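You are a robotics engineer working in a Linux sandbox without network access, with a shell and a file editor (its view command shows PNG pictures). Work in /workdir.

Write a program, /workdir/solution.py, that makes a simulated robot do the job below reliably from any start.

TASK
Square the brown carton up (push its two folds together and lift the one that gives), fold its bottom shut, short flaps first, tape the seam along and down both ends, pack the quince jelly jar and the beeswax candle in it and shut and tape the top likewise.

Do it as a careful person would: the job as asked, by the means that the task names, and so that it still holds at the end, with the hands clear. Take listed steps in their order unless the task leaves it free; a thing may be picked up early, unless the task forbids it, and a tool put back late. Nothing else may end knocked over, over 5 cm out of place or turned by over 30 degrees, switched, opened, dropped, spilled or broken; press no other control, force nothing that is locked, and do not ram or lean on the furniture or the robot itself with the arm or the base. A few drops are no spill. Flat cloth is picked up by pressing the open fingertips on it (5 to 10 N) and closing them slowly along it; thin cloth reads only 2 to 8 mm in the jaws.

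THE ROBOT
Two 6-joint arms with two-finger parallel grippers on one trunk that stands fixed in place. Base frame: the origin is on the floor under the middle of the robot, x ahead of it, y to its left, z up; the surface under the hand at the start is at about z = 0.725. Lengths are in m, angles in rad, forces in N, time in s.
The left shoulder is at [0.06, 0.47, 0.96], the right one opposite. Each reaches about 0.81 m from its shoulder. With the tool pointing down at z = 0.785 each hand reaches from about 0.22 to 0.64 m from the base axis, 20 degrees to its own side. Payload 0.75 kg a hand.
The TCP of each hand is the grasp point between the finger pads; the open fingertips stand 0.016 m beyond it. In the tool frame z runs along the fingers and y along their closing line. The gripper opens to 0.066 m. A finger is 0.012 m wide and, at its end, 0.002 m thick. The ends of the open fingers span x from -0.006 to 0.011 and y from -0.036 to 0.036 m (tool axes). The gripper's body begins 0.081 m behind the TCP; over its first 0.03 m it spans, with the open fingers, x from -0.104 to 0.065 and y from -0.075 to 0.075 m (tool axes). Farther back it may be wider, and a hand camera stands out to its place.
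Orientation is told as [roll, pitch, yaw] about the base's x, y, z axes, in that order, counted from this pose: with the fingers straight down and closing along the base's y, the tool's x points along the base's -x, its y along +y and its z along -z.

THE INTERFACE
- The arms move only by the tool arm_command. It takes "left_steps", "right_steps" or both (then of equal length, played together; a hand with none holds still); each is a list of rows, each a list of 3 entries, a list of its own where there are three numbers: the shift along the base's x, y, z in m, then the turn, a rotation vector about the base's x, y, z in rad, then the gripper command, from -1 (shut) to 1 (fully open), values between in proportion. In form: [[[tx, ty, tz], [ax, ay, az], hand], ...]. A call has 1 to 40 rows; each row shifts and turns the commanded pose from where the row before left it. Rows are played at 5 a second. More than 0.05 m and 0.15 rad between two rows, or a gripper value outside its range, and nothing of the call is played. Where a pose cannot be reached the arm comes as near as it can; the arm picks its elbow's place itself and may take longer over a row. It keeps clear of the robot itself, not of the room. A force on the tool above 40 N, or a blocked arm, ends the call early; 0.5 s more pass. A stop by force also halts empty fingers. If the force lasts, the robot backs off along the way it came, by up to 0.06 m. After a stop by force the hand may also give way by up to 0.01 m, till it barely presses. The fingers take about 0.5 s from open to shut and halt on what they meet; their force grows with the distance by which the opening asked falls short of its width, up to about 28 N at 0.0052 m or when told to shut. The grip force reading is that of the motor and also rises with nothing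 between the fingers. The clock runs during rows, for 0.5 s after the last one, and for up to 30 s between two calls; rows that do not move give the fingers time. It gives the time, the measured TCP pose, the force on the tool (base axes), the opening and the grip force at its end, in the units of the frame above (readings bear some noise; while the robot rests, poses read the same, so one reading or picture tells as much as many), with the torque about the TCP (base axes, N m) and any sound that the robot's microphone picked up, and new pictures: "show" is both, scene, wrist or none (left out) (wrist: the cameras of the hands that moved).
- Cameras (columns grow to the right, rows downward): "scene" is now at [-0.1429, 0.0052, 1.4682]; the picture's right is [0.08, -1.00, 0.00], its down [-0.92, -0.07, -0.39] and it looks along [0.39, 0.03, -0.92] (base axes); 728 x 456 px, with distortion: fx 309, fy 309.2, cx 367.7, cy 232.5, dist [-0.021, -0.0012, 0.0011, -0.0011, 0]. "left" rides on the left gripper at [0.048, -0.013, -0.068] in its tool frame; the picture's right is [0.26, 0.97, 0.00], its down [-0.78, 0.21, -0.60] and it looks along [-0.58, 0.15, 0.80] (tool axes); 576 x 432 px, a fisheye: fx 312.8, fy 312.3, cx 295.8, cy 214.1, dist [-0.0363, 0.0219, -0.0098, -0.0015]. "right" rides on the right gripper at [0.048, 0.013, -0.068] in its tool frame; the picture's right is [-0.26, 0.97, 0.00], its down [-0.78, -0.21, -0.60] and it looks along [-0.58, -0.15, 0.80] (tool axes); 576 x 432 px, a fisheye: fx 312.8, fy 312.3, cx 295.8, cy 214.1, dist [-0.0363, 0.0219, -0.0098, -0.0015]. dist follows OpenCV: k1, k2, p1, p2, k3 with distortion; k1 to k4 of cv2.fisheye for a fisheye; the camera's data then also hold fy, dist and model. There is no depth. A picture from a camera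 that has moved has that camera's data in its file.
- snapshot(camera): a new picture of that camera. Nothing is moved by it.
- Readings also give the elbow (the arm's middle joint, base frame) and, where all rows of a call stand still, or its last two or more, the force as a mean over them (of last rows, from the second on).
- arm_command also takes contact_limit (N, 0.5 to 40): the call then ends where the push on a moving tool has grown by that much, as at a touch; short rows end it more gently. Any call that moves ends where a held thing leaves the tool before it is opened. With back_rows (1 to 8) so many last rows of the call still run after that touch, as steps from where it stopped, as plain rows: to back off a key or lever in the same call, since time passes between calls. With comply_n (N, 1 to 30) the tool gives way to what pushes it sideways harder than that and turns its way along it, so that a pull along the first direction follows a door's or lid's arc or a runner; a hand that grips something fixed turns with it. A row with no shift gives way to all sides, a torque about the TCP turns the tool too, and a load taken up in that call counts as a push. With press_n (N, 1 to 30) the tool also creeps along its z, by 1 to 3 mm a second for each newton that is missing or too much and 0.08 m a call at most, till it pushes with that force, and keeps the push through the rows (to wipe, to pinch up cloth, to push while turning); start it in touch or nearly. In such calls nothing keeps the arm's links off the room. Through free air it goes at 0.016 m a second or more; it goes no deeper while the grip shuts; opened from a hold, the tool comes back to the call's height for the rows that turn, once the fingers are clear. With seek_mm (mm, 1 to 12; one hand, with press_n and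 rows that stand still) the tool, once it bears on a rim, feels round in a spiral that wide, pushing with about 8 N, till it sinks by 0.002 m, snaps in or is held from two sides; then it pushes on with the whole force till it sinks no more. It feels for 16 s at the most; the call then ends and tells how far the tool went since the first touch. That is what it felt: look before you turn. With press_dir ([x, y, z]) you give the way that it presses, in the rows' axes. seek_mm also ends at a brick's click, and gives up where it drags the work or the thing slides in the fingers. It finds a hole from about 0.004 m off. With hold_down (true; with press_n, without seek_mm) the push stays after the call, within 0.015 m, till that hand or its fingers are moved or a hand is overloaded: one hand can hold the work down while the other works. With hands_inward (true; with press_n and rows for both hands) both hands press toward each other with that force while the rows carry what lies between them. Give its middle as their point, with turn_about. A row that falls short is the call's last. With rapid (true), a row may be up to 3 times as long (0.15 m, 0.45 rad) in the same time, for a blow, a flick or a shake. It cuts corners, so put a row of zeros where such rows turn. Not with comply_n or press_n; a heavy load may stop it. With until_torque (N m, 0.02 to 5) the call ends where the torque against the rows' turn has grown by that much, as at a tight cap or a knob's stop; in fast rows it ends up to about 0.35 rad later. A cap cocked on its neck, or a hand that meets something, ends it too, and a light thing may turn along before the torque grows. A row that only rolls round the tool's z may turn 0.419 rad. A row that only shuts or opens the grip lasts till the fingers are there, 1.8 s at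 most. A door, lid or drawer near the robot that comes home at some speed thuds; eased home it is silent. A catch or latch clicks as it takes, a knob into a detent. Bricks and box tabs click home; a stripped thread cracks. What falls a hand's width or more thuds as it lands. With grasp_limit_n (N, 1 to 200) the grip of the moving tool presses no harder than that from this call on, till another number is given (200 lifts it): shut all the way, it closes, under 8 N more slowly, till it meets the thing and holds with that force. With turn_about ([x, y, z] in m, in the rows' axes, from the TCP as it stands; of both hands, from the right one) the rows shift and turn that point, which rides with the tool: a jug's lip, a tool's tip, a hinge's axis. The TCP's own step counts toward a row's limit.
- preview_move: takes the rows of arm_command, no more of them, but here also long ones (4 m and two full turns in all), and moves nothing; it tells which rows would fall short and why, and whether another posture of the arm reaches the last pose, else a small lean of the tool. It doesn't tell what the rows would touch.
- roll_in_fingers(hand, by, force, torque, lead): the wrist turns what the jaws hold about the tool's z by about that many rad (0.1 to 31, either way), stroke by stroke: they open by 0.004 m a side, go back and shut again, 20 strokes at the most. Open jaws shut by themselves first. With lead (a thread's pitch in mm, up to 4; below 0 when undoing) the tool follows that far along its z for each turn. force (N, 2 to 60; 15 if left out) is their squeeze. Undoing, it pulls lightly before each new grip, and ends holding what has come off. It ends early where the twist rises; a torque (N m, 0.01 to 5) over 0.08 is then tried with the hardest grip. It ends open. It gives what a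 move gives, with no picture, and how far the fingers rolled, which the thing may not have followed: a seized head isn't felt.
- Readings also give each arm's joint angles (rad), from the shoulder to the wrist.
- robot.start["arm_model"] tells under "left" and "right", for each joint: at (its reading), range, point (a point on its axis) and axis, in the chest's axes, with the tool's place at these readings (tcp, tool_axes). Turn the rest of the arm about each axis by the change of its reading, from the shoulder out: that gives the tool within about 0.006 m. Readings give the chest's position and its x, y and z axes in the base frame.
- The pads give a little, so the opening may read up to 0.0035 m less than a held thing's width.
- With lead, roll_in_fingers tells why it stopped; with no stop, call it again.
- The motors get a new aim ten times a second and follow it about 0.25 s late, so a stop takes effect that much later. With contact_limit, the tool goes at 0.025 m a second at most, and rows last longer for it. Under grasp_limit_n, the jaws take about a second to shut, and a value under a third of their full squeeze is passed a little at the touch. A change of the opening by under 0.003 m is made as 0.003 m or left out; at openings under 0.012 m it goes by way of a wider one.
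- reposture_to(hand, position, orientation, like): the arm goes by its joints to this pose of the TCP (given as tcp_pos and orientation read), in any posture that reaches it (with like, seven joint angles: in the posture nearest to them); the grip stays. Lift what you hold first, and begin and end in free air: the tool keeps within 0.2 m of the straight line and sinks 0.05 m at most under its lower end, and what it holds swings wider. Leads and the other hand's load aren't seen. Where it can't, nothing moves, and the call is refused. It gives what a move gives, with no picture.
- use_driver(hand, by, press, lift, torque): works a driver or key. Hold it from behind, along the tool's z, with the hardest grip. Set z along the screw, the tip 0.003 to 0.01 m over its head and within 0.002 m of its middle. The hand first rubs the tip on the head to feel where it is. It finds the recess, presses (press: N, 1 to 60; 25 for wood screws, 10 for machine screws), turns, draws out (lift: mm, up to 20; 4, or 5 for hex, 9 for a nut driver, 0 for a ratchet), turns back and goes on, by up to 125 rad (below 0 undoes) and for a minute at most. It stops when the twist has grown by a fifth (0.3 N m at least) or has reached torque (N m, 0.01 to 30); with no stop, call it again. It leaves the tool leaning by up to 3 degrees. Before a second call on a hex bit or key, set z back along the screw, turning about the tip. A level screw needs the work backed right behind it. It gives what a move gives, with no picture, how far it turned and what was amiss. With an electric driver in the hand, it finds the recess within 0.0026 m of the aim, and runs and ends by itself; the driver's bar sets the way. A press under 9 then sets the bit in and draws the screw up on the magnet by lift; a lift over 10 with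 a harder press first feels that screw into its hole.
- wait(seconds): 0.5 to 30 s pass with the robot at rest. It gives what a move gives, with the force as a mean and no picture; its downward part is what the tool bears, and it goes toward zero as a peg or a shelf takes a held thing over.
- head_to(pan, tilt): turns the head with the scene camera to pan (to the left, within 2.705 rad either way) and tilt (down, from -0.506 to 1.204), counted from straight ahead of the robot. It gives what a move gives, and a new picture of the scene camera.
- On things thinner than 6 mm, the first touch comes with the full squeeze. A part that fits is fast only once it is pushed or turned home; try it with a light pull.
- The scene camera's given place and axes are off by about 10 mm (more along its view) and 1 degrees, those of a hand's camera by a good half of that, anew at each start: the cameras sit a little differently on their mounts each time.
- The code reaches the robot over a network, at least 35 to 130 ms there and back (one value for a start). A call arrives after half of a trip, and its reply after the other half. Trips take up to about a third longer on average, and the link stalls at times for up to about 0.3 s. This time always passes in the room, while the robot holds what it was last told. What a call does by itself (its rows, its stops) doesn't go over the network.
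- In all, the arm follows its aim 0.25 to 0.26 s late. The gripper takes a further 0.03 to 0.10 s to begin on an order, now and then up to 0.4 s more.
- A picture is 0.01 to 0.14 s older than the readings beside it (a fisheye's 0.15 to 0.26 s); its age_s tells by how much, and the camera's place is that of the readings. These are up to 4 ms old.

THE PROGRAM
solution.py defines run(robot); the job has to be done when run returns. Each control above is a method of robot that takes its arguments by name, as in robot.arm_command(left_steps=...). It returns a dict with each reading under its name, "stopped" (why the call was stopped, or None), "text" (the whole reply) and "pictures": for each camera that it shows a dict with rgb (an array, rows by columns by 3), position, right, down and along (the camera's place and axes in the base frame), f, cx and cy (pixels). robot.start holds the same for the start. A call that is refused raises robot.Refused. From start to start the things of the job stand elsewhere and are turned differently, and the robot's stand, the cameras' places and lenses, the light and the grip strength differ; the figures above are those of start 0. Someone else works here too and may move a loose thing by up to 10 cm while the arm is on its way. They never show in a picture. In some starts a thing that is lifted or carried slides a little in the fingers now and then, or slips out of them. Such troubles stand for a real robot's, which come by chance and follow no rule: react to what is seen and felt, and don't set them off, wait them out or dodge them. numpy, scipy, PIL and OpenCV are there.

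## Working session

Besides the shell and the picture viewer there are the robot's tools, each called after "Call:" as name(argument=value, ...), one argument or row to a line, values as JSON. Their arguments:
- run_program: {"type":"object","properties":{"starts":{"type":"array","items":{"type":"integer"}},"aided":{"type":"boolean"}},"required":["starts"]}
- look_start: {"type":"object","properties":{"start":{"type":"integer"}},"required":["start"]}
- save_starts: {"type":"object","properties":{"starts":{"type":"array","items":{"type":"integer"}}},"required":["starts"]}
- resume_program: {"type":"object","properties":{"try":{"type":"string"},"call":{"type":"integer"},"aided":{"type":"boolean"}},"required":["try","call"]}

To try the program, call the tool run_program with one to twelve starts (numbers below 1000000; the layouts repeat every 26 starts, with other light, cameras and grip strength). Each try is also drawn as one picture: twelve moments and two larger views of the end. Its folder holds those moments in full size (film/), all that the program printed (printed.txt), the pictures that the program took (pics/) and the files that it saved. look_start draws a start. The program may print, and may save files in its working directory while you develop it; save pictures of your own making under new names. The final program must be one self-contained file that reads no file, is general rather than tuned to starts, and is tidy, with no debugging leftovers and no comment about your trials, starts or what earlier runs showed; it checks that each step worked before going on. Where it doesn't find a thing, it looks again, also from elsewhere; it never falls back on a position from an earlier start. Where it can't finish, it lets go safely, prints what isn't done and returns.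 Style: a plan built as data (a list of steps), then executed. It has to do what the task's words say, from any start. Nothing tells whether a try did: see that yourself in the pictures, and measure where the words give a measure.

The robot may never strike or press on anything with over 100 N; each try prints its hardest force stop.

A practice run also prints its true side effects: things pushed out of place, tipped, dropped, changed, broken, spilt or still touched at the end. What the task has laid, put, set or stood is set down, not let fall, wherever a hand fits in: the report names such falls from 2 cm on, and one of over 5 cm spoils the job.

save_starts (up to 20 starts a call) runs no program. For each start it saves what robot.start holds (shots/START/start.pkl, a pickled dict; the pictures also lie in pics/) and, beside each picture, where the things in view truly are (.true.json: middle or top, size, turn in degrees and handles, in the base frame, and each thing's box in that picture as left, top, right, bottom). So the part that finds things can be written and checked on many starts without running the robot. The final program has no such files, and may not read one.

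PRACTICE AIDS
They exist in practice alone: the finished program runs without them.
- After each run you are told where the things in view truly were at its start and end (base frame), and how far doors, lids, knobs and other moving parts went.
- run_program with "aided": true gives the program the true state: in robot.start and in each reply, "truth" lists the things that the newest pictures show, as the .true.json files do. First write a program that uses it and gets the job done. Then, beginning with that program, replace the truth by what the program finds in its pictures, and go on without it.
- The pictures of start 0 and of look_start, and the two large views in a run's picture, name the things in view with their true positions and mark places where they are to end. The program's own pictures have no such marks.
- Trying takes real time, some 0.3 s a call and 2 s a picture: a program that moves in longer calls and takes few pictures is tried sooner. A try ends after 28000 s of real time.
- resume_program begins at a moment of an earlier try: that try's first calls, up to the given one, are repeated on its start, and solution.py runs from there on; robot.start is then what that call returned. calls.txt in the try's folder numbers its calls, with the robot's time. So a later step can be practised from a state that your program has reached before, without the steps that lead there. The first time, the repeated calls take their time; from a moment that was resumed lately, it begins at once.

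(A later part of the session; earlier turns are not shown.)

```bash
cd /workdir/dev && ls -la && wc -l *.py && cat mk.sh
```

```text
total 276
drwxr-xr-x 3 agent agent  4096 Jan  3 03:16 .
drwxr-xr-x 8 agent agent  4096 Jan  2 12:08 ..
-rw-r--r-- 1 agent agent  8544 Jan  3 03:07 arms.py
-rw-r--r-- 1 agent agent  2264 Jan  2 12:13 cam.py
-rw-r--r-- 1 agent agent  1105 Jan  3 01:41 data.py
-rw-r--r-- 1 agent agent  4925 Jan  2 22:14 dbg.py
-rw-r--r-- 1 agent agent  4309 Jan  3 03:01 eye1.py
-rw-r--r-- 1 agent agent  9568 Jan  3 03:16 eye2.py
-rw-r--r-- 1 agent agent  7166 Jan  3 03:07 eye3.py
-rw-r--r-- 1 agent agent  4142 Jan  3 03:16 eye4.py
-rw-r--r-- 1 agent agent  1228 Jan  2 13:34 fric.py
-rw-r--r-- 1 agent agent   353 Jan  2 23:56 full.py
-rw-r--r-- 1 agent agent  2044 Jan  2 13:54 geo.py
-rw-r--r-- 1 agent agent  3230 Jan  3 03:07 job1.py
-rw-r--r-- 1 agent agent 10840 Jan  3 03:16 job2.py
-rw-r--r-- 1 agent agent  5233 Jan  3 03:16 job3.py
-rw-r--r-- 1 agent agent  8835 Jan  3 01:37 job4.py
-rw-r--r-- 1 agent agent  4016 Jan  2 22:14 job5.py
-rw-r--r-- 1 agent agent  2488 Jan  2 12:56 kin.py
-rw-r--r-- 1 agent agent   806 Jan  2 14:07 lg.py
-rw-r--r-- 1 agent agent  1181 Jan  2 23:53 logwrap.py
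-rwxr-xr-x 1 agent agent   132 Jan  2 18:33 mk.sh
-rw-r--r-- 1 agent agent  5421 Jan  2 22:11 mock.py
-rw-r--r-- 1 agent agent  2270 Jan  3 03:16 model.py
-rw-r--r-- 1 agent agent  1121 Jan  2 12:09 mont.py
drwxr-xr-x 3 agent agent  4096 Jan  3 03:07 old
-rw-r--r-- 1 agent agent 14189 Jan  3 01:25 ord.py
-rwxr-xr-x 1 agent agent   228 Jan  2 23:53 p.sh
-rw-r--r-- 1 agent agent   132 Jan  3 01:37 r1.py
-rw-r--r-- 1 agent agent   931 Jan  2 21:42 res.py
-rw-r--r-- 1 agent agent   413 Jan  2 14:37 rips.py
-rw-r--r-- 1 agent agent   985 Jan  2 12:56 stiff.py
-rw-r--r-- 1 agent agent  2632 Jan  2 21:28 t10.py
-rw-r--r-- 1 agent agent  1177 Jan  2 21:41 t11.py
-rw-r--r-- 1 agent agent  1496 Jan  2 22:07 t12.py
-rw-r--r-- 1 agent agent  1901 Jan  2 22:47 t13.py
-rw-r--r-- 1 agent agent   631 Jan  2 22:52 t14.py
-rw-r--r-- 1 agent agent  1681 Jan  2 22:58 t15.py
-rw-r--r-- 1 agent agent  1708 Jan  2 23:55 t16.py
-rw-r--r-- 1 agent agent  1685 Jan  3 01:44 t20.py
-rw-r--r-- 1 agent agent  1380 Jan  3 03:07 t21.py
-rw-r--r-- 1 agent agent   680 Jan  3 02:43 t22.py
-rw-r--r-- 1 agent agent   675 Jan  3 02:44 t23.py
-rw-r--r-- 1 agent agent  1255 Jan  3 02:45 t24.py
-rw-r--r-- 1 agent agent  1704 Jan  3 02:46 t25.py
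-rw-r--r-- 1 agent agent  2062 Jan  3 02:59 t26.py
-rw-r--r-- 1 agent agent  1731 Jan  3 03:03 t27.py
-rw-r--r-- 1 agent agent   954 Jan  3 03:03 t28.py
-rw-r--r-- 1 agent agent  4521 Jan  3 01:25 t_job3.py
-rw-r--r-- 1 agent agent  3300 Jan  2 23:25 truth.py
-rw-r--r-- 1 agent agent  2944 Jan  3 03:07 vh.py
   197 arms.py
    37 cam.py
    18 data.py
    74 dbg.py
    86 eye1.py
   162 eye2.py
   129 eye3.py
    79 eye4.py
    23 fric.py
     3 full.py
    33 geo.py
    72 job1.py
   206 job2.py
    80 job3.py
   159 job4.py
    70 job5.py
    44 kin.py
    10 lg.py
    24 logwrap.py
    85 mock.py
    52 model.py
    17 mont.py
     1 ord.py
     2 r1.py
    11 res.py
     7 rips.py
    21 stiff.py
    45 t10.py
    20 t11.py
    21 t12.py
    35 t13.py
    13 t14.py
    26 t15.py
    26 t16.py
    28 t20.py
    18 t21.py
    11 t22.py
     9 t23.py
    20 t24.py
    32 t25.py
    23 t26.py
    25 t27.py
    15 t28.py
    69 t_job3.py
    46 truth.py
    41 vh.py
  2225 total
#!/bin/bash
cd /workdir/dev; (echo "from scipy.spatial import cKDTree"; cat kin.py arms.py dbg.py "$@" logwrap.py) > ../solution.py
```

```bash
cd /workdir/dev && cat head.py kin.py arms.py
```

```text
import numpy as np
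from scipy.spatial.transform import Rotation as Rot
R0 = np.diag([-1., 1., -1.])
X, Y, Z = np.eye(3)
rad = np.radians
def rpy2R(o): return Rot.from_euler('xyz', o).as_matrix() @ R0
def R2rpy(R): return Rot.from_matrix(R @ R0.T).as_euler('xyz')
def rot(v): return Rot.from_rotvec(v).as_matrix()
def rvec(R): return Rot.from_matrix(R).as_rotvec()
def unit(v):
    v = np.asarray(v, float); return v / np.linalg.norm(v)
def frame(z, y):
    z = unit(z); y = np.asarray(y, float); y = unit(y - z * (y @ z)); return np.column_stack([np.cross(y, z), y, z])
SH = {'left': np.array([0.06, 0.47, 0.96]), 'right': np.array([0.06, -0.47, 0.96])}
LIM = np.array([[-3.054, 3.054], [-1.815, 1.2217], [0.035, 3.1067], [-3.054, 3.054], [-1.8326, 2.199], [-3.054, 3.054]])
def Ry(a): c, s = np.cos(a), np.sin(a); return np.array([[c, 0, s], [0, 1, 0], [-s, 0, c]])
def Rz(a): c, s = np.cos(a), np.sin(a); return np.array([[c, -s, 0], [s, c, 0], [0, 0, 1]])
def Rx(a): c, s = np.cos(a), np.sin(a); return np.array([[1, 0, 0], [0, c, -s], [0, s, c]])
def fk(h, q, full=False):
    g = 1 if h == 'right' else -1
    A = Rz(g * q[0]); B = A @ Ry(q[1]); el = SH[h] + B @ [0.06, 0, 0.3]
    C = B @ Ry(q[2]); D = C @ Rz(g * q[3]); wr = el + C @ [0, 0, 0.3]
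    E = D @ Ry(q[4]); F = E @ Rz(g * q[5]); p = wr + F @ [0, 0, 0.2]
    if full: return p, F, [SH[h], SH[h], el, el, wr, wr], [g * Z, A[:, 1], A[:, 1], g * C[:, 2], D[:, 1], g * E[:, 2]]
    return p, F
def ik(h, p, R):
    g = 1 if h == 'right' else -1
    w = np.asarray(p) - 0.2 * R[:, 2] - SH[h]
    a = np.arctan2(w[1], w[0]); r = np.hypot(w[0], w[1]); d = np.linalg.norm(w); l1 = np.hypot(.06, .3); off = np.arctan2(.06, .3)
    c = (d * d - l1 * l1 - .09) / (2 * l1 * .3)
    if abs(c) > 1: return []
    e = np.arccos(c); q2 = np.arctan2(r, w[2]) - np.arctan2(.3 * np.sin(e), l1 + .3 * np.cos(e)) - off; q3 = e + off
    M = (Rz(a) @ Ry(q2 + q3)).T @ R
    out = []
    for s in (1, -1):
        q5 = s * np.arccos(np.clip(M[2, 2], -1, 1)); q4 = np.arctan2(s * M[1, 2], s * M[0, 2]); q6 = np.arctan2(s * M[2, 1], -s * M[2, 0])
        out.append(np.array([g * a, q2, q3, g * q4, q5, g * q6]))
    return out
def margin(q): return np.min(np.minimum(q - LIM[:, 0], LIM[:, 1] - q))
def joints(L, h): return np.delete(np.array(L[h + '_joint angles']), 2)
KP = np.array([70., 250, 250, 80, 120, 15])
def jac(h, q):
    p, F, pts, axs = fk(h, q, True)
    return np.array([np.r_[np.cross(a, p - o), a] for o, a in zip(pts, axs)]).T
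HANDS = ('left', 'right')
SIDE = {'left': -1, 'right': 1}
TABLE = 0.725
DRAG = np.array([.001, .012, .008, .003, .004, .005])
WRIST_BEND = np.eye(6)[4]


class Trouble(Exception):
    """A step did not work."""


def demand(condition, otherwise):
    if not condition:
        raise Trouble(otherwise)


class Way:
    """A pose of a hand, with the wrench that it is to exert there and its grip command."""

    def __init__(self, p, R, force=(0, 0, 0), grip=None, torque=(0, 0, 0)):
        self.p, self.R, self.grip = np.array(p, float), R, grip
        self.wrench = np.r_[force, torque].astype(float)

    def moved(self, shift=0., force=(0, 0, 0), grip=None):
        return Way(self.p + shift, self.R, force, grip)

    def toward(self, other, k):
        mix = self.wrench + k * (other.wrench - self.wrench)
        R = rot(k * rvec(other.R @ self.R.T)) @ self.R
        return Way(self.p + k * (other.p - self.p), R, mix[:3], other.grip, mix[3:])

    @property
    def tip(self):
        return self.p + .016 * self.R[:, 2]


def tip_at(point, R, force=(0, 0, 0), grip=None):
    return Way(point - .016 * R[:, 2], R, force, grip)


def eased(hand, way, reach=.58):
    """The same place, with the tool leaning toward its shoulder as far as the reach demands."""
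    R = way.R
    for _ in range(90):
        wrist = way.tip - .216 * R[:, 2] - SH[hand]
        if np.linalg.norm(wrist) <= reach:
            break
        R = rot(.015 * unit(np.cross(R[:, 2], wrist))) @ R
    return Way(way.tip - .016 * R[:, 2], R, way.wrench[:3], way.grip, way.wrench[3:])


def nearest_joints(hand, way, near, weights=1):
    options = [q for q in ik(hand, way.p, way.R) if margin(q) > 0]
    if not options:
        raise Trouble(f'the {hand} hand cannot reach {np.round(way.p, 3)}')
    return min(options, key=lambda q: np.abs(weights * (q - near)).sum())


class Arms:
    """Moves the hands along poses, leading the soft joints by their friction and their load."""

    def __init__(self, robot):
        self.robot, self.last, self.sounds = robot, robot.start, []
        self.order, self.goal, self.q, self.lead, self.trim = {}, {}, {}, {}, {}
        self.grip, self.load = dict.fromkeys(HANDS, 1.), dict.fromkeys(HANDS)
        for h in HANDS:
            self.resync(h)

    def note(self, reply):
        if 'left_tcp_pos' in reply:
            self.last = reply
        self.sounds += str(reply.get('heard') or '').replace(',', ' ').split()
        return reply

    def at(self, h):
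        return Way(self.last[h + '_tcp_pos'], rpy2R(self.last[h + '_orientation']))

    def opening(self, h):
        return self.last[h + '_opening']

    def holds(self, h):
        return self.grip[h] < 0 and self.opening(h) > .0015

    def resync(self, h):
        """Starts afresh from where the hand stands."""
        self.order[h] = self.goal[h] = self.at(h)
        self.q[h], self.lead[h], self.trim[h] = joints(self.last, h), np.zeros(6), np.zeros(6)

    def absorb_trim(self, h):
        """Keeps a share of the last trim for good: it tells of an offset of the commanded pose."""
        d = .6 * self.trim[h]
        self.order[h] = Way(self.order[h].p - d[:3], rot(-d[3:]) @ self.order[h].R)
        self.trim[h] = np.zeros(6)

    def row(self, h, way):
        q = nearest_joints(h, way, self.q[h])
        if np.abs(q - self.q[h]).max() > .8:
            raise Trouble(f'the {h} wrist would have to flip at {np.round(way.p, 3)}')
        self.lead[h] = np.clip(self.lead[h] + 8 * (q - self.q[h]), -DRAG, DRAG)
        wrench = way.wrench.copy()
        if self.load[h] is not None:
            weight, centre = self.load[h]
            wrench += weight * np.r_[Z, np.cross(way.R @ centre, Z)]
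        J = jac(h, q)
        give = J.T @ wrench / KP
        d = self.trim[h] + J @ (self.lead[h] + give * min(1., .105 / max(abs(give[0]), 1e-9)))
        shift = clipped(way.p + d[:3] - self.order[h].p, .0495)
        turn = clipped(rvec(rot(d[3:]) @ way.R @ self.order[h].R.T), .149)
        self.order[h] = Way(self.order[h].p + shift, rot(turn) @ self.order[h].R)
        self.goal[h], self.q[h] = way, q
        if way.grip is not None:
            self.grip[h] = float(way.grip)
        return [shift.tolist(), turn.tolist(), self.grip[h]]

    def move(self, ways, step=.03, turn=.11, keep_trim=False, **options):
        """ways: for each hand a Way or a list of them. Tells whether a contact_limit ended it."""
        ways = {h: [self.goal[h]] + (w if isinstance(w, list) else [w]) for h, w in ways.items()}
        fine = {h: [] for h in ways}
        for legs in zip(*[zip(w, w[1:]) for w in ways.values()]):
            n = max(max(np.linalg.norm(b.p - a.p) / step, np.linalg.norm(rvec(b.R @ a.R.T)) / turn,
                        np.linalg.norm(b.wrench[:3] - a.wrench[:3]) / (400 * step)) for a, b in legs)
            n = max(1, int(np.ceil(n - 1e-6)))
            for h, (a, b) in zip(ways, legs):
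                fine[h] += [eased(h, a.toward(b, k / n), .59) for k in range(1, n + 1)]
        for h in ways:
            q = self.q[h]
            for way in fine[h]:
                q = nearest_joints(h, way, q)
            if not keep_trim:
                self.absorb_trim(h)
        count = len(fine[h])
        for i in range(0, count, 40):
            rows = {h + '_steps': [self.row(h, way) for way in fine[h][i:i + 40]] for h in ways}
            reply = self.note(self.robot.arm_command(**rows, **options))
            why = reply['stopped'] or ('out of reach' if 'out of reach' in reply['text'] else None)
            if why:
                for h in ways:
                    self.resync(h)
                demand('contact_limit' in options and 'left the tool' not in why, why)
                return True
        return False

    def settle(self, hands, within=.002, tries=3):
        """Trims the command till the hands, in free air, stand at their goals."""
        for _ in range(tries):
            off = [h for h in hands if np.linalg.norm(self.at(h).p - self.goal[h].p) > within]
            if not off:
                return
            for h in off:
                at, goal, J = self.at(h), self.goal[h], jac(h, self.q[h])
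                miss = np.r_[clipped(goal.p - at.p, .015), clipped(rvec(goal.R @ at.R.T), .06)]
                turn = np.linalg.solve(J.T @ J + 1e-4 * np.eye(6), J.T @ miss)
                back = (turn * self.lead[h] < 0) & (np.abs(turn) > .002)
                self.lead[h] = np.where(back, .3 * self.lead[h], self.lead[h])
                self.trim[h] = self.trim[h] + .9 * miss
            self.move({h: self.goal[h] for h in off}, keep_trim=True)

    def place(self, ways, within=.002, **options):
        self.move(ways, **options)
        self.settle(ways, within)

    def travel(self, ways, **options):
        """Goes by the joints, so that the wrists turn the way that they can."""
        ends = {h: nearest_joints(h, w, np.array([0, 0, 0, 0, 9, 0]), WRIST_BEND) for h, w in ways.items()}
        n = 1 + int(max(np.abs(q - self.q[h]).max() for h, q in ends.items()) / .25)
        legs = {h: [Way(*fk(h, self.q[h] + (q - self.q[h]) * k / n), grip=ways[h].grip) for k in range(1, n)] + [ways[h]]
                for h, q in ends.items()}
        self.move(legs, **options)

    def shift(self, h, shift, **options):
        return self.move({h: self.goal[h].moved(shift)}, **options)

    def touch(self, hands, level):
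        """Lowers the hands till they meet something, which is expected with the fingertips at that level.
        A stop far above it may be the joints' friction, and is tried again harder. Tells the level met."""
        for limit in (4, 7, 10):
            drop = self.goal[hands[0]].tip[2] - level + .022
            demand(self.move({h: self.goal[h].moved(-drop * Z) for h in hands}, step=.004, contact_limit=limit), 'nothing was felt beneath the hand')
            met = self.at(hands[0]).tip[2]
            if met < level + .011:
                break
        demand(met < level + .03, 'something is in the way of the hand')
        return met

    def set_grip(self, grips, rows=4, **options):
        self.grip.update(grips)
        steps = {h + '_steps': [[[0, 0, 0], [0, 0, 0], float(g)]] * rows for h, g in grips.items()}
        if self.note(self.robot.arm_command(**steps, **options))['stopped']:
            for h in grips:
                self.resync(h)

    def wait(self, seconds):
        self.note(self.robot.wait(seconds=seconds))


def clipped(v, limit):
    return v * min(1., limit / max(np.linalg.norm(v), 1e-9))cat: head.py: No such file or directory
```

```bash
cd /workdir/dev && cat model.py eye1.py eye2.py
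```

```text
LONG, WIDE, WALL, FLAP, CARD = .2, .129, .101, .066, .0035
ROLLER, CELL = .012, LONG / 12
OPEN, SHORT_FOLDED, CREASED, SHUT = rad([[0, 0, 0, 0], [106, 106, 0, 0], [103, 103, 53, 53], [103, 103, 90, 90]])
HEIGHT = {'inverted': FLAP + WALL / 2, 'upright': .002 + WALL / 2}


def heading(yaw):
    return np.array([np.cos(yaw), np.sin(yaw), 0.])


def wrapped(angle):
    return (angle + np.pi) % (2 * np.pi) - np.pi


class Carton:
    """The carton lying, inverted or upright: its middle c, the way u of its long walls, d of its short walls
    and t of the end that is worked on. flaps: how far that end's left, right, near and far flaps are folded.
    taped: that end is or, if it lies, its far end."""

    def __init__(self, stance, x, y, yaw, angle=np.pi / 2, flaps=OPEN, taped=False):
        self.stance, self.x, self.y, self.yaw, self.angle = stance, x, y, yaw, angle
        self.flaps, self.taped = flaps, taped
        self.u = heading(yaw)
        if stance == 'lying':
            self.d, self.t = np.cos(angle) * self.u + np.sin(angle) * Z, np.cross(self.u, Z)
            self.c = np.array([x, y, TABLE + CARD / 2 + WIDE / 2 * np.sin(angle)])
        else:
            self.d, self.t = heading(yaw + angle), Z
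            self.c = np.array([x, y, TABLE + HEIGHT[stance]])
        self.top, self.row = self.c + WALL / 2 * self.t, np.r_[x, y, yaw, angle, self.flaps[1:]]

    def but(self, **changes):
        names = 'stance', 'x', 'y', 'yaw', 'angle', 'flaps', 'taped'
        return Carton(**{**{name: getattr(self, name) for name in names}, **changes})

    def toward(self, other, k):
        return self.but(**{n: getattr(self, n) + k * (getattr(other, n) - getattr(self, n)) for n in ('x', 'y', 'yaw', 'angle')})

    def off(self, other):
        return np.linalg.norm(self.c - other.c) + .1 * abs(self.yaw - other.yaw)

    def fold(self, hand):
        return self.c + SIDE[hand] * (LONG / 2 * self.u + WIDE / 2 * self.d)

    def on_seam(self, ahead, up=0.):
        """Where the roller's middle is when it rolls on the seam, so far toward the near end."""
        return self.top - ahead * self.u + (CARD / 2 + ROLLER + up) * Z

    def on_end(self, side, down):
        return self.top + side * (LONG / 2 + CARD + ROLLER) * self.u - down * Z


BOARD = np.array([-.241, .168, .591, .851])


def blurred(image, sigma):
    return cv2.GaussianBlur(image, (0, 0), sigma)


def pixels(image, uv):
    """The image's values at rows of places between its pixels; nought outside it."""
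    uv = uv.astype(np.float32)
    return cv2.remap(image, uv[..., 0], uv[..., 1], cv2.INTER_LINEAR)


class View:
    """A picture with its camera. mount: how far the camera is shifted and turned, in its own axes."""

    def __init__(self, picture, mount):
        self.fisheye, self.dist = picture.get('model') == 'fisheye', np.array(picture['dist'], float)
        scale = 1 / 3 if self.fisheye else 1
        self.rgb = cv2.resize(np.asarray(picture['rgb'], np.float32), None, fx=scale, fy=scale, interpolation=cv2.INTER_AREA)
        axes = Rot.from_matrix(np.column_stack([picture[k] for k in ('right', 'down', 'along')])).as_matrix()
        self.place, self.axes = picture['position'] + axes @ mount[:3], axes @ rot(mount[3:])
        self.focal = scale * np.array([picture['f'], picture['fy']])
        self.centre = scale * (np.array([picture['cx'], picture['cy']]) + .5) - .5

    def project(self, points):
        q = (points - self.place) @ self.axes
        if self.fisheye:
            aside = np.hypot(q[..., :1], q[..., 1:2]) + 1e-9
            angle = np.minimum(np.arctan2(aside, q[..., 2:]), 1.4)
            return q[..., :2] / aside * angle * np.polyval([*self.dist[::-1], 1], angle ** 2) * self.focal + self.centre
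        k1, k2, p1, p2, k3 = self.dist
        x, y = q[..., 0] / q[..., 2], q[..., 1] / q[..., 2]
        r2 = np.minimum(x * x + y * y, 4)
        grow = 1 + r2 * (k1 + r2 * (k2 + r2 * k3)) + 2 * (p1 * y + p2 * x)
        return np.stack([x * grow + p2 * r2, y * grow + p1 * r2], -1) * self.focal + self.centre

    def inside(self, uv, margin=2):
        return ((uv > margin) & (uv < np.array(self.rgb.shape[1::-1]) - 1 - margin)).all(-1)

    def across(self, points, tangents):
        """Where points of edges lie in the picture, and the way across the edges there."""
        uv = self.project(points)
        along = self.project(points + .001 * tangents) - uv
        return uv, along[..., ::-1] * [1, -1] / (np.linalg.norm(along, axis=-1, keepdims=True) + 1e-9)


def board_outline():
    back, front, side, top = BOARD
    corners = np.array([[front, side, top], [front, -side, top], [back, -side, top], [back, side, top]])
    sides = list(zip(corners, np.roll(corners, -1, 0)))
    return np.vstack([np.linspace(a, b, 74)[2:-2] for a, b in sides]), np.repeat([unit(b - a) for a, b in sides], 70, 0)


def board_edges(view, reach):
    """Points of the outline of the robot's black board, where they are seen, and the way across the edge there."""
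    points, tangents = board_outline()
    uv, out = view.across(points, tangents)
    offsets = np.arange(-reach, reach + .1, .25)
    ahead = ((points - view.place) @ view.axes[:, 2] > .2) & view.inside(uv, reach + 1)
    points, uv, out = points[ahead], uv[ahead], out[ahead]
    profile = pixels(blurred(view.rgb, .7), uv[:, None] + offsets[:, None] * out[:, None])
    if reach > 5:
        hue = profile / (profile.sum(-1, keepdims=True) + 20)
        hue -= hue.mean(-1, keepdims=True)
        coloured = np.linalg.norm(hue - np.median(hue[:, :8], (0, 1)), axis=-1) > .05
        found, good = offsets[coloured.argmax(1)], coloured.any(1) & ~coloured[:, 0]
    else:
        energy = (np.diff(profile, axis=1) ** 2).sum(-1) ** 2
        found, good = energy @ (offsets[1:] - .125) / (energy.sum(1) + 1e-9), energy.max(1) > 6 * energy[:, [0, -1]].max(1) + 4
    return points[good], (uv + found[:, None] * out)[good], out[good]


def camera_mount(pictures):
    """How the scene camera truly sits, from the outline of the robot's own board."""
    mount = np.zeros(6)
    for reach in (28, 10, 3, 3):
        seen = [board_edges(View(picture, mount), reach) for picture in pictures]

        def misses(mount):
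            off = [((View(picture, mount).project(points) - uv) * out).sum(1) for picture, (points, uv, out) in zip(pictures, seen)]
            return np.r_[np.concatenate(off) / (reach / 10), mount / [.02, .02, .03, .04, .04, .04]]
        mount = least_squares(misses, mount, loss='cauchy' if reach < 20 else 'soft_l1', x_scale=.01).x
    return mount


TABLE_COLOUR, TAPE = np.float32([230, 190, 145]), .048


def ramp(values, nought, one):
    return np.clip((values - nought) / (one - nought), 0, 1).astype(np.float32)


class Scene(View):
    """A view with its colours balanced on the table, and with maps of its edges' strength and slant."""

    def __init__(self, picture, mount):
        super().__init__(picture, mount)
        smooth = blurred(self.rgb, .7)
        table = pixels(smooth, self.project(grid(np.linspace(.26, .62, 40), np.linspace(-.5, .5, 80), [TABLE])[None]))[0]
        wood = (table[:, 0] > 1.05 * table[:, 1]) & (table[:, 0] > .6 * np.percentile(table[:, 0], 97))
        red, green, blue = np.moveaxis(smooth * (TABLE_COLOUR / np.median(table[wood], 0) if wood.sum() > 20 else 1), -1, 0)
        self.light = red + green + blue
        self.warm, self.green = (red - blue) / (self.light + 40), (green - red) / (self.light + 40)
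        grey = (np.abs(self.warm - .02) < .06) & (np.abs(self.green + .02) < .035) & (self.light < 500)
        _, parts, sizes, _ = cv2.connectedComponentsWithStats(cv2.morphologyEx(grey.astype(np.uint8), cv2.MORPH_OPEN, np.ones((4, 4), np.uint8)))
        self.robot = ((parts > 0) & (sizes[parts, cv2.CC_STAT_AREA] > 160)).astype(np.uint8)
        hidden = cv2.dilate(self.robot, np.ones((6, 6), np.uint8)).astype(np.float32)
        down, right = np.gradient(np.dstack([np.log(self.light + 60), 5 * self.warm, 3 * self.green]), axis=(0, 1))
        slant = blurred(np.dstack([(right * right - down * down).sum(-1), 2 * (right * down).sum(-1)]), .8)
        energy = np.linalg.norm(slant, axis=-1, keepdims=True) + 1e-9
        slant *= np.log1p(energy / .02 ** 2) ** .6 / energy * (1 - hidden[..., None])
        fine = np.dstack([slant, hidden]).astype(np.float32)
        self.maps = fine, blurred(fine, 1.3), blurred(fine, 2.5)
        self.colours = {'green': ramp(self.green, 0, .05), 'orange': ramp(self.warm, .19, .25), 'pale': ramp(self.warm, .36, .26) * ramp(self.green, .04, .01),
                        'black': ramp(self.warm, .2, .14) * ramp(self.green, .05, .02) * ramp(self.light, 340, 250),
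                        'white': ramp(self.warm, .1, .07) * ramp(self.green, .02, 0) * ramp(self.light, 450, 520)}

    def hue(self, colour, points):
        """For rows of points: what share of them has this colour."""
        return pixels(self.colours[colour], self.project(points)).mean(-1)

    def edginess(self, points, tangents, level):
        """For rows of points on edges: how well the picture bears each out, and how far it is hidden."""
        uv, n = self.across(points, tangents)
        a, b, hidden = np.moveaxis(pixels(self.maps[level], uv), -1, 0)
        return a * (n[..., 0] ** 2 - n[..., 1] ** 2) + 2 * b * n[..., 0] * n[..., 1], hidden


def climb(score, start, spread, levels=(2, 2, 1, 1, 1, 0, 0, 0, 0, 0, 0, 0), count=160):
    """The best parameters near start. score takes rows of them and how blurred a picture to use."""
    draw, mean, cov = np.random.default_rng(0), np.array(start, float), np.diag(np.square(spread) + 1e-12)
    for level in levels:
        tried = mean + draw.standard_normal((count, len(mean))) @ np.linalg.cholesky(cov).T
        best = tried[np.argsort(-score(tried, level))[:count // 8]] - mean
        mean, cov = mean + best.mean(0), .25 * cov + .75 * best.T @ best / len(best)
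    return mean


def peaks(tried, scores, apart, count):
    """The best few rows that lie apart from each other."""
    found = []
    for _ in range(count):
        found.append(tried[scores.argmax()])
        scores = np.where((np.abs(tried - found[-1]) < apart).all(1), -np.inf, scores)
    return found


def grid(*axes):
    return np.stack(np.meshgrid(*axes), -1).reshape(-1, len(axes))


class CartonModel:
    """The carton's panels and edges, as sums of its axes u, d and t, its walls' normals and its flaps' ways."""

    def __init__(self, carton):
        self.stance = carton.stance
        u, d, t, short, long, *flaps = np.eye(9)
        other_shut = carton.stance == 'upright' or (carton.stance == 'lying' and carton.taped)
        self.panels, lines = [], []
        for i, (side, is_long) in enumerate(((-1, 0), (1, 0), (-1, 1), (1, 1))):
            way, half, out = (u, LONG / 2, side * long) if is_long else (d, WIDE / 2, side * short)
            middle = side * (WIDE / 2 * d if is_long else LONG / 2 * u) + CARD / 2 * out
            corner = middle - half * way - WALL / 2 * t
            self.panels.append((corner, 2 * half * way, WALL * t))
            if is_long:
                lines += [(corner + k * LONG * u + CARD / 2 * (2 * k - 1) * short, WALL * t, 1) for k in (0, 1)]
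            ends = (1, flaps[i], carton.flaps[i] > .3), (-1, -out if other_shut else -t, other_shut)
            for end, flap, folded in ends:
                inset = 0 if is_long else .004
                hinge, width = middle + end * (WALL / 2 - inset) * t - (half - .002) * way, 2 * (half - .002) * way
                lines.append((hinge, width, 1 if folded else .4))
                if end > 0 or not other_shut:
                    self.panels.append((hinge, width, FLAP * flap))
                    lines += [(hinge, FLAP * flap, 1), (hinge + width, FLAP * flap, 1), (hinge + FLAP * flap, width, 1)]
        if carton.taped and carton.stance != 'lying':
            for edge in (-TAPE / 2 * d, TAPE / 2 * d):
                start = edge + (WALL + CARD) / 2 * t - (LONG / 2 + CARD) * u
                lines += [(start, (LONG + 2 * CARD) * u, 1), (start, -3 * CELL * t, 1)]
        samples = [(a + k * b, b / np.abs(b).max(), weight) for a, b, weight in lines
                   for n in [int(np.abs(b).max() / .011)] for k in (np.arange(n) + .5) / n]
        self.points, self.tangents, self.weights = map(np.array, zip(*samples))

    def axes(self, rows):
        """rows: x, y, yaw, angle, and the folds of the short flaps, the near one and the far one."""
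        x, y, yaw, angle, *folds = (column[:, None] for column in np.atleast_2d(rows).T)
        u, level = np.cos(yaw) * X + np.sin(yaw) * Y, np.cos(yaw) * Y - np.sin(yaw) * X
        up = Z + 0 * u
        long, t, z = (up, -level, CARD + WIDE / 2 * np.sin(angle)) if self.stance == 'lying' else (level, up, HEIGHT[self.stance])
        d, short = np.cos(angle) * u + np.sin(angle) * long, np.sin(angle) * u - np.cos(angle) * long
        flaps = [np.cos(fold) * t - np.sin(fold) * out for fold, out in zip([folds[0]] + folds, (-short, short, -long, long))]
        return (x * X + y * Y + (TABLE + z) * Z)[:, None], np.stack([u, d, t, short, long] + flaps, 1)

    def in_view(self, row, eye):
        """Which of the edges' points no panel hides."""
        centre, axes = (a[0] for a in self.axes(row))
        points, seen = centre + self.points @ axes, True
        rays = eye - points
        for corner, a, b in np.array(self.panels) @ axes:
            normal = np.cross(a, b)
            far = (centre + corner - points) @ normal / (rays @ normal + 1e-12)
            on = (points + far[:, None] * rays - centre - corner) @ np.linalg.pinv([a, b])
            seen &= ~((far > .003) & (np.abs(on - .5) < .5).all(1))
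        return seen

    def scorer(self, scene, row, every=1):
        """Scores rows of parameters by the edges that are in view at this one."""
        k = np.flatnonzero(self.in_view(row, scene.place))[::every]

        def score(rows, level, hidden_worth=.4):
            centre, axes = self.axes(rows)
            edge, hidden = scene.edginess(centre + self.points[k] @ axes, self.tangents[k] @ axes, level)
            return (edge + hidden_worth * hidden) @ self.weights[k] / self.weights[k].sum()
        return score

    def fit(self, scene, row, spread):
        row = climb(self.scorer(scene, row, 2), row, spread, (2, 1, 1, 1, 0, 0))
        row = climb(self.scorer(scene, row), row, .3 * spread, (0,) * 6)
        return self.scorer(scene, row)(row, 0)[0], row

    def sheared(self, row, angle, side):
        """The row with another angle, the near or the far wall staying in its place."""
        new = row + np.r_[0, 0, 0, angle, 0, 0, 0]
        new[:2] += side * WIDE / 2 * (self.axes(new)[1][0, 1] - self.axes(row)[1][0, 1])[:2]
        return new


def find_carton(scene, prior, rigid=False):
    """The carton, in the stance of prior and within a hand's width of it, and how well it fits.
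    If rigid, it keeps the shape of prior."""
    model, folds = CartonModel(prior), prior.flaps[1:]
    loose = np.where((folds > .3) & (folds[1] < 1.4), .1, .02) * (prior.stance != 'lying')

    def best(starts):
        fits = [model.fit(scene, row, np.r_[.004, .004, .035, np.r_[.04 * (row[3] > .1), loose] * (not rigid)]) for row in starts]
        return max(fits, key=lambda fit: fit[0])[1]
    angles = rad([2, 25, 50, 70, 88]) if prior.stance == 'lying' and not prior.taped else rad([80, 89, 98])
    starts, shifts = [prior.row], np.arange(-.128, .129, .008)
    for angle in [prior.angle] if rigid else angles:
        tried = grid(prior.x + shifts, prior.y + shifts, prior.yaw + rad(np.arange(-42, 43, 6)), [angle], *folds[:, None])
        scores = model.scorer(scene, tried[len(tried) // 2], 3)(tried, 2)
        starts += peaks(tried, scores, np.r_[.02, .02, .2, np.ones(4)], 2)
    row = best(starts)
    if row[3] > .1 and not rigid:
        row = best([row] + [model.sheared(np.r_[row[:4], folds], angle, side) for angle in (-.12, .12) for side in (-1, 1)])
    return prior.but(x=row[0], y=row[1], yaw=row[2], angle=max(row[3], rad(2))), model.scorer(scene, row)(row, 0)[0]
```

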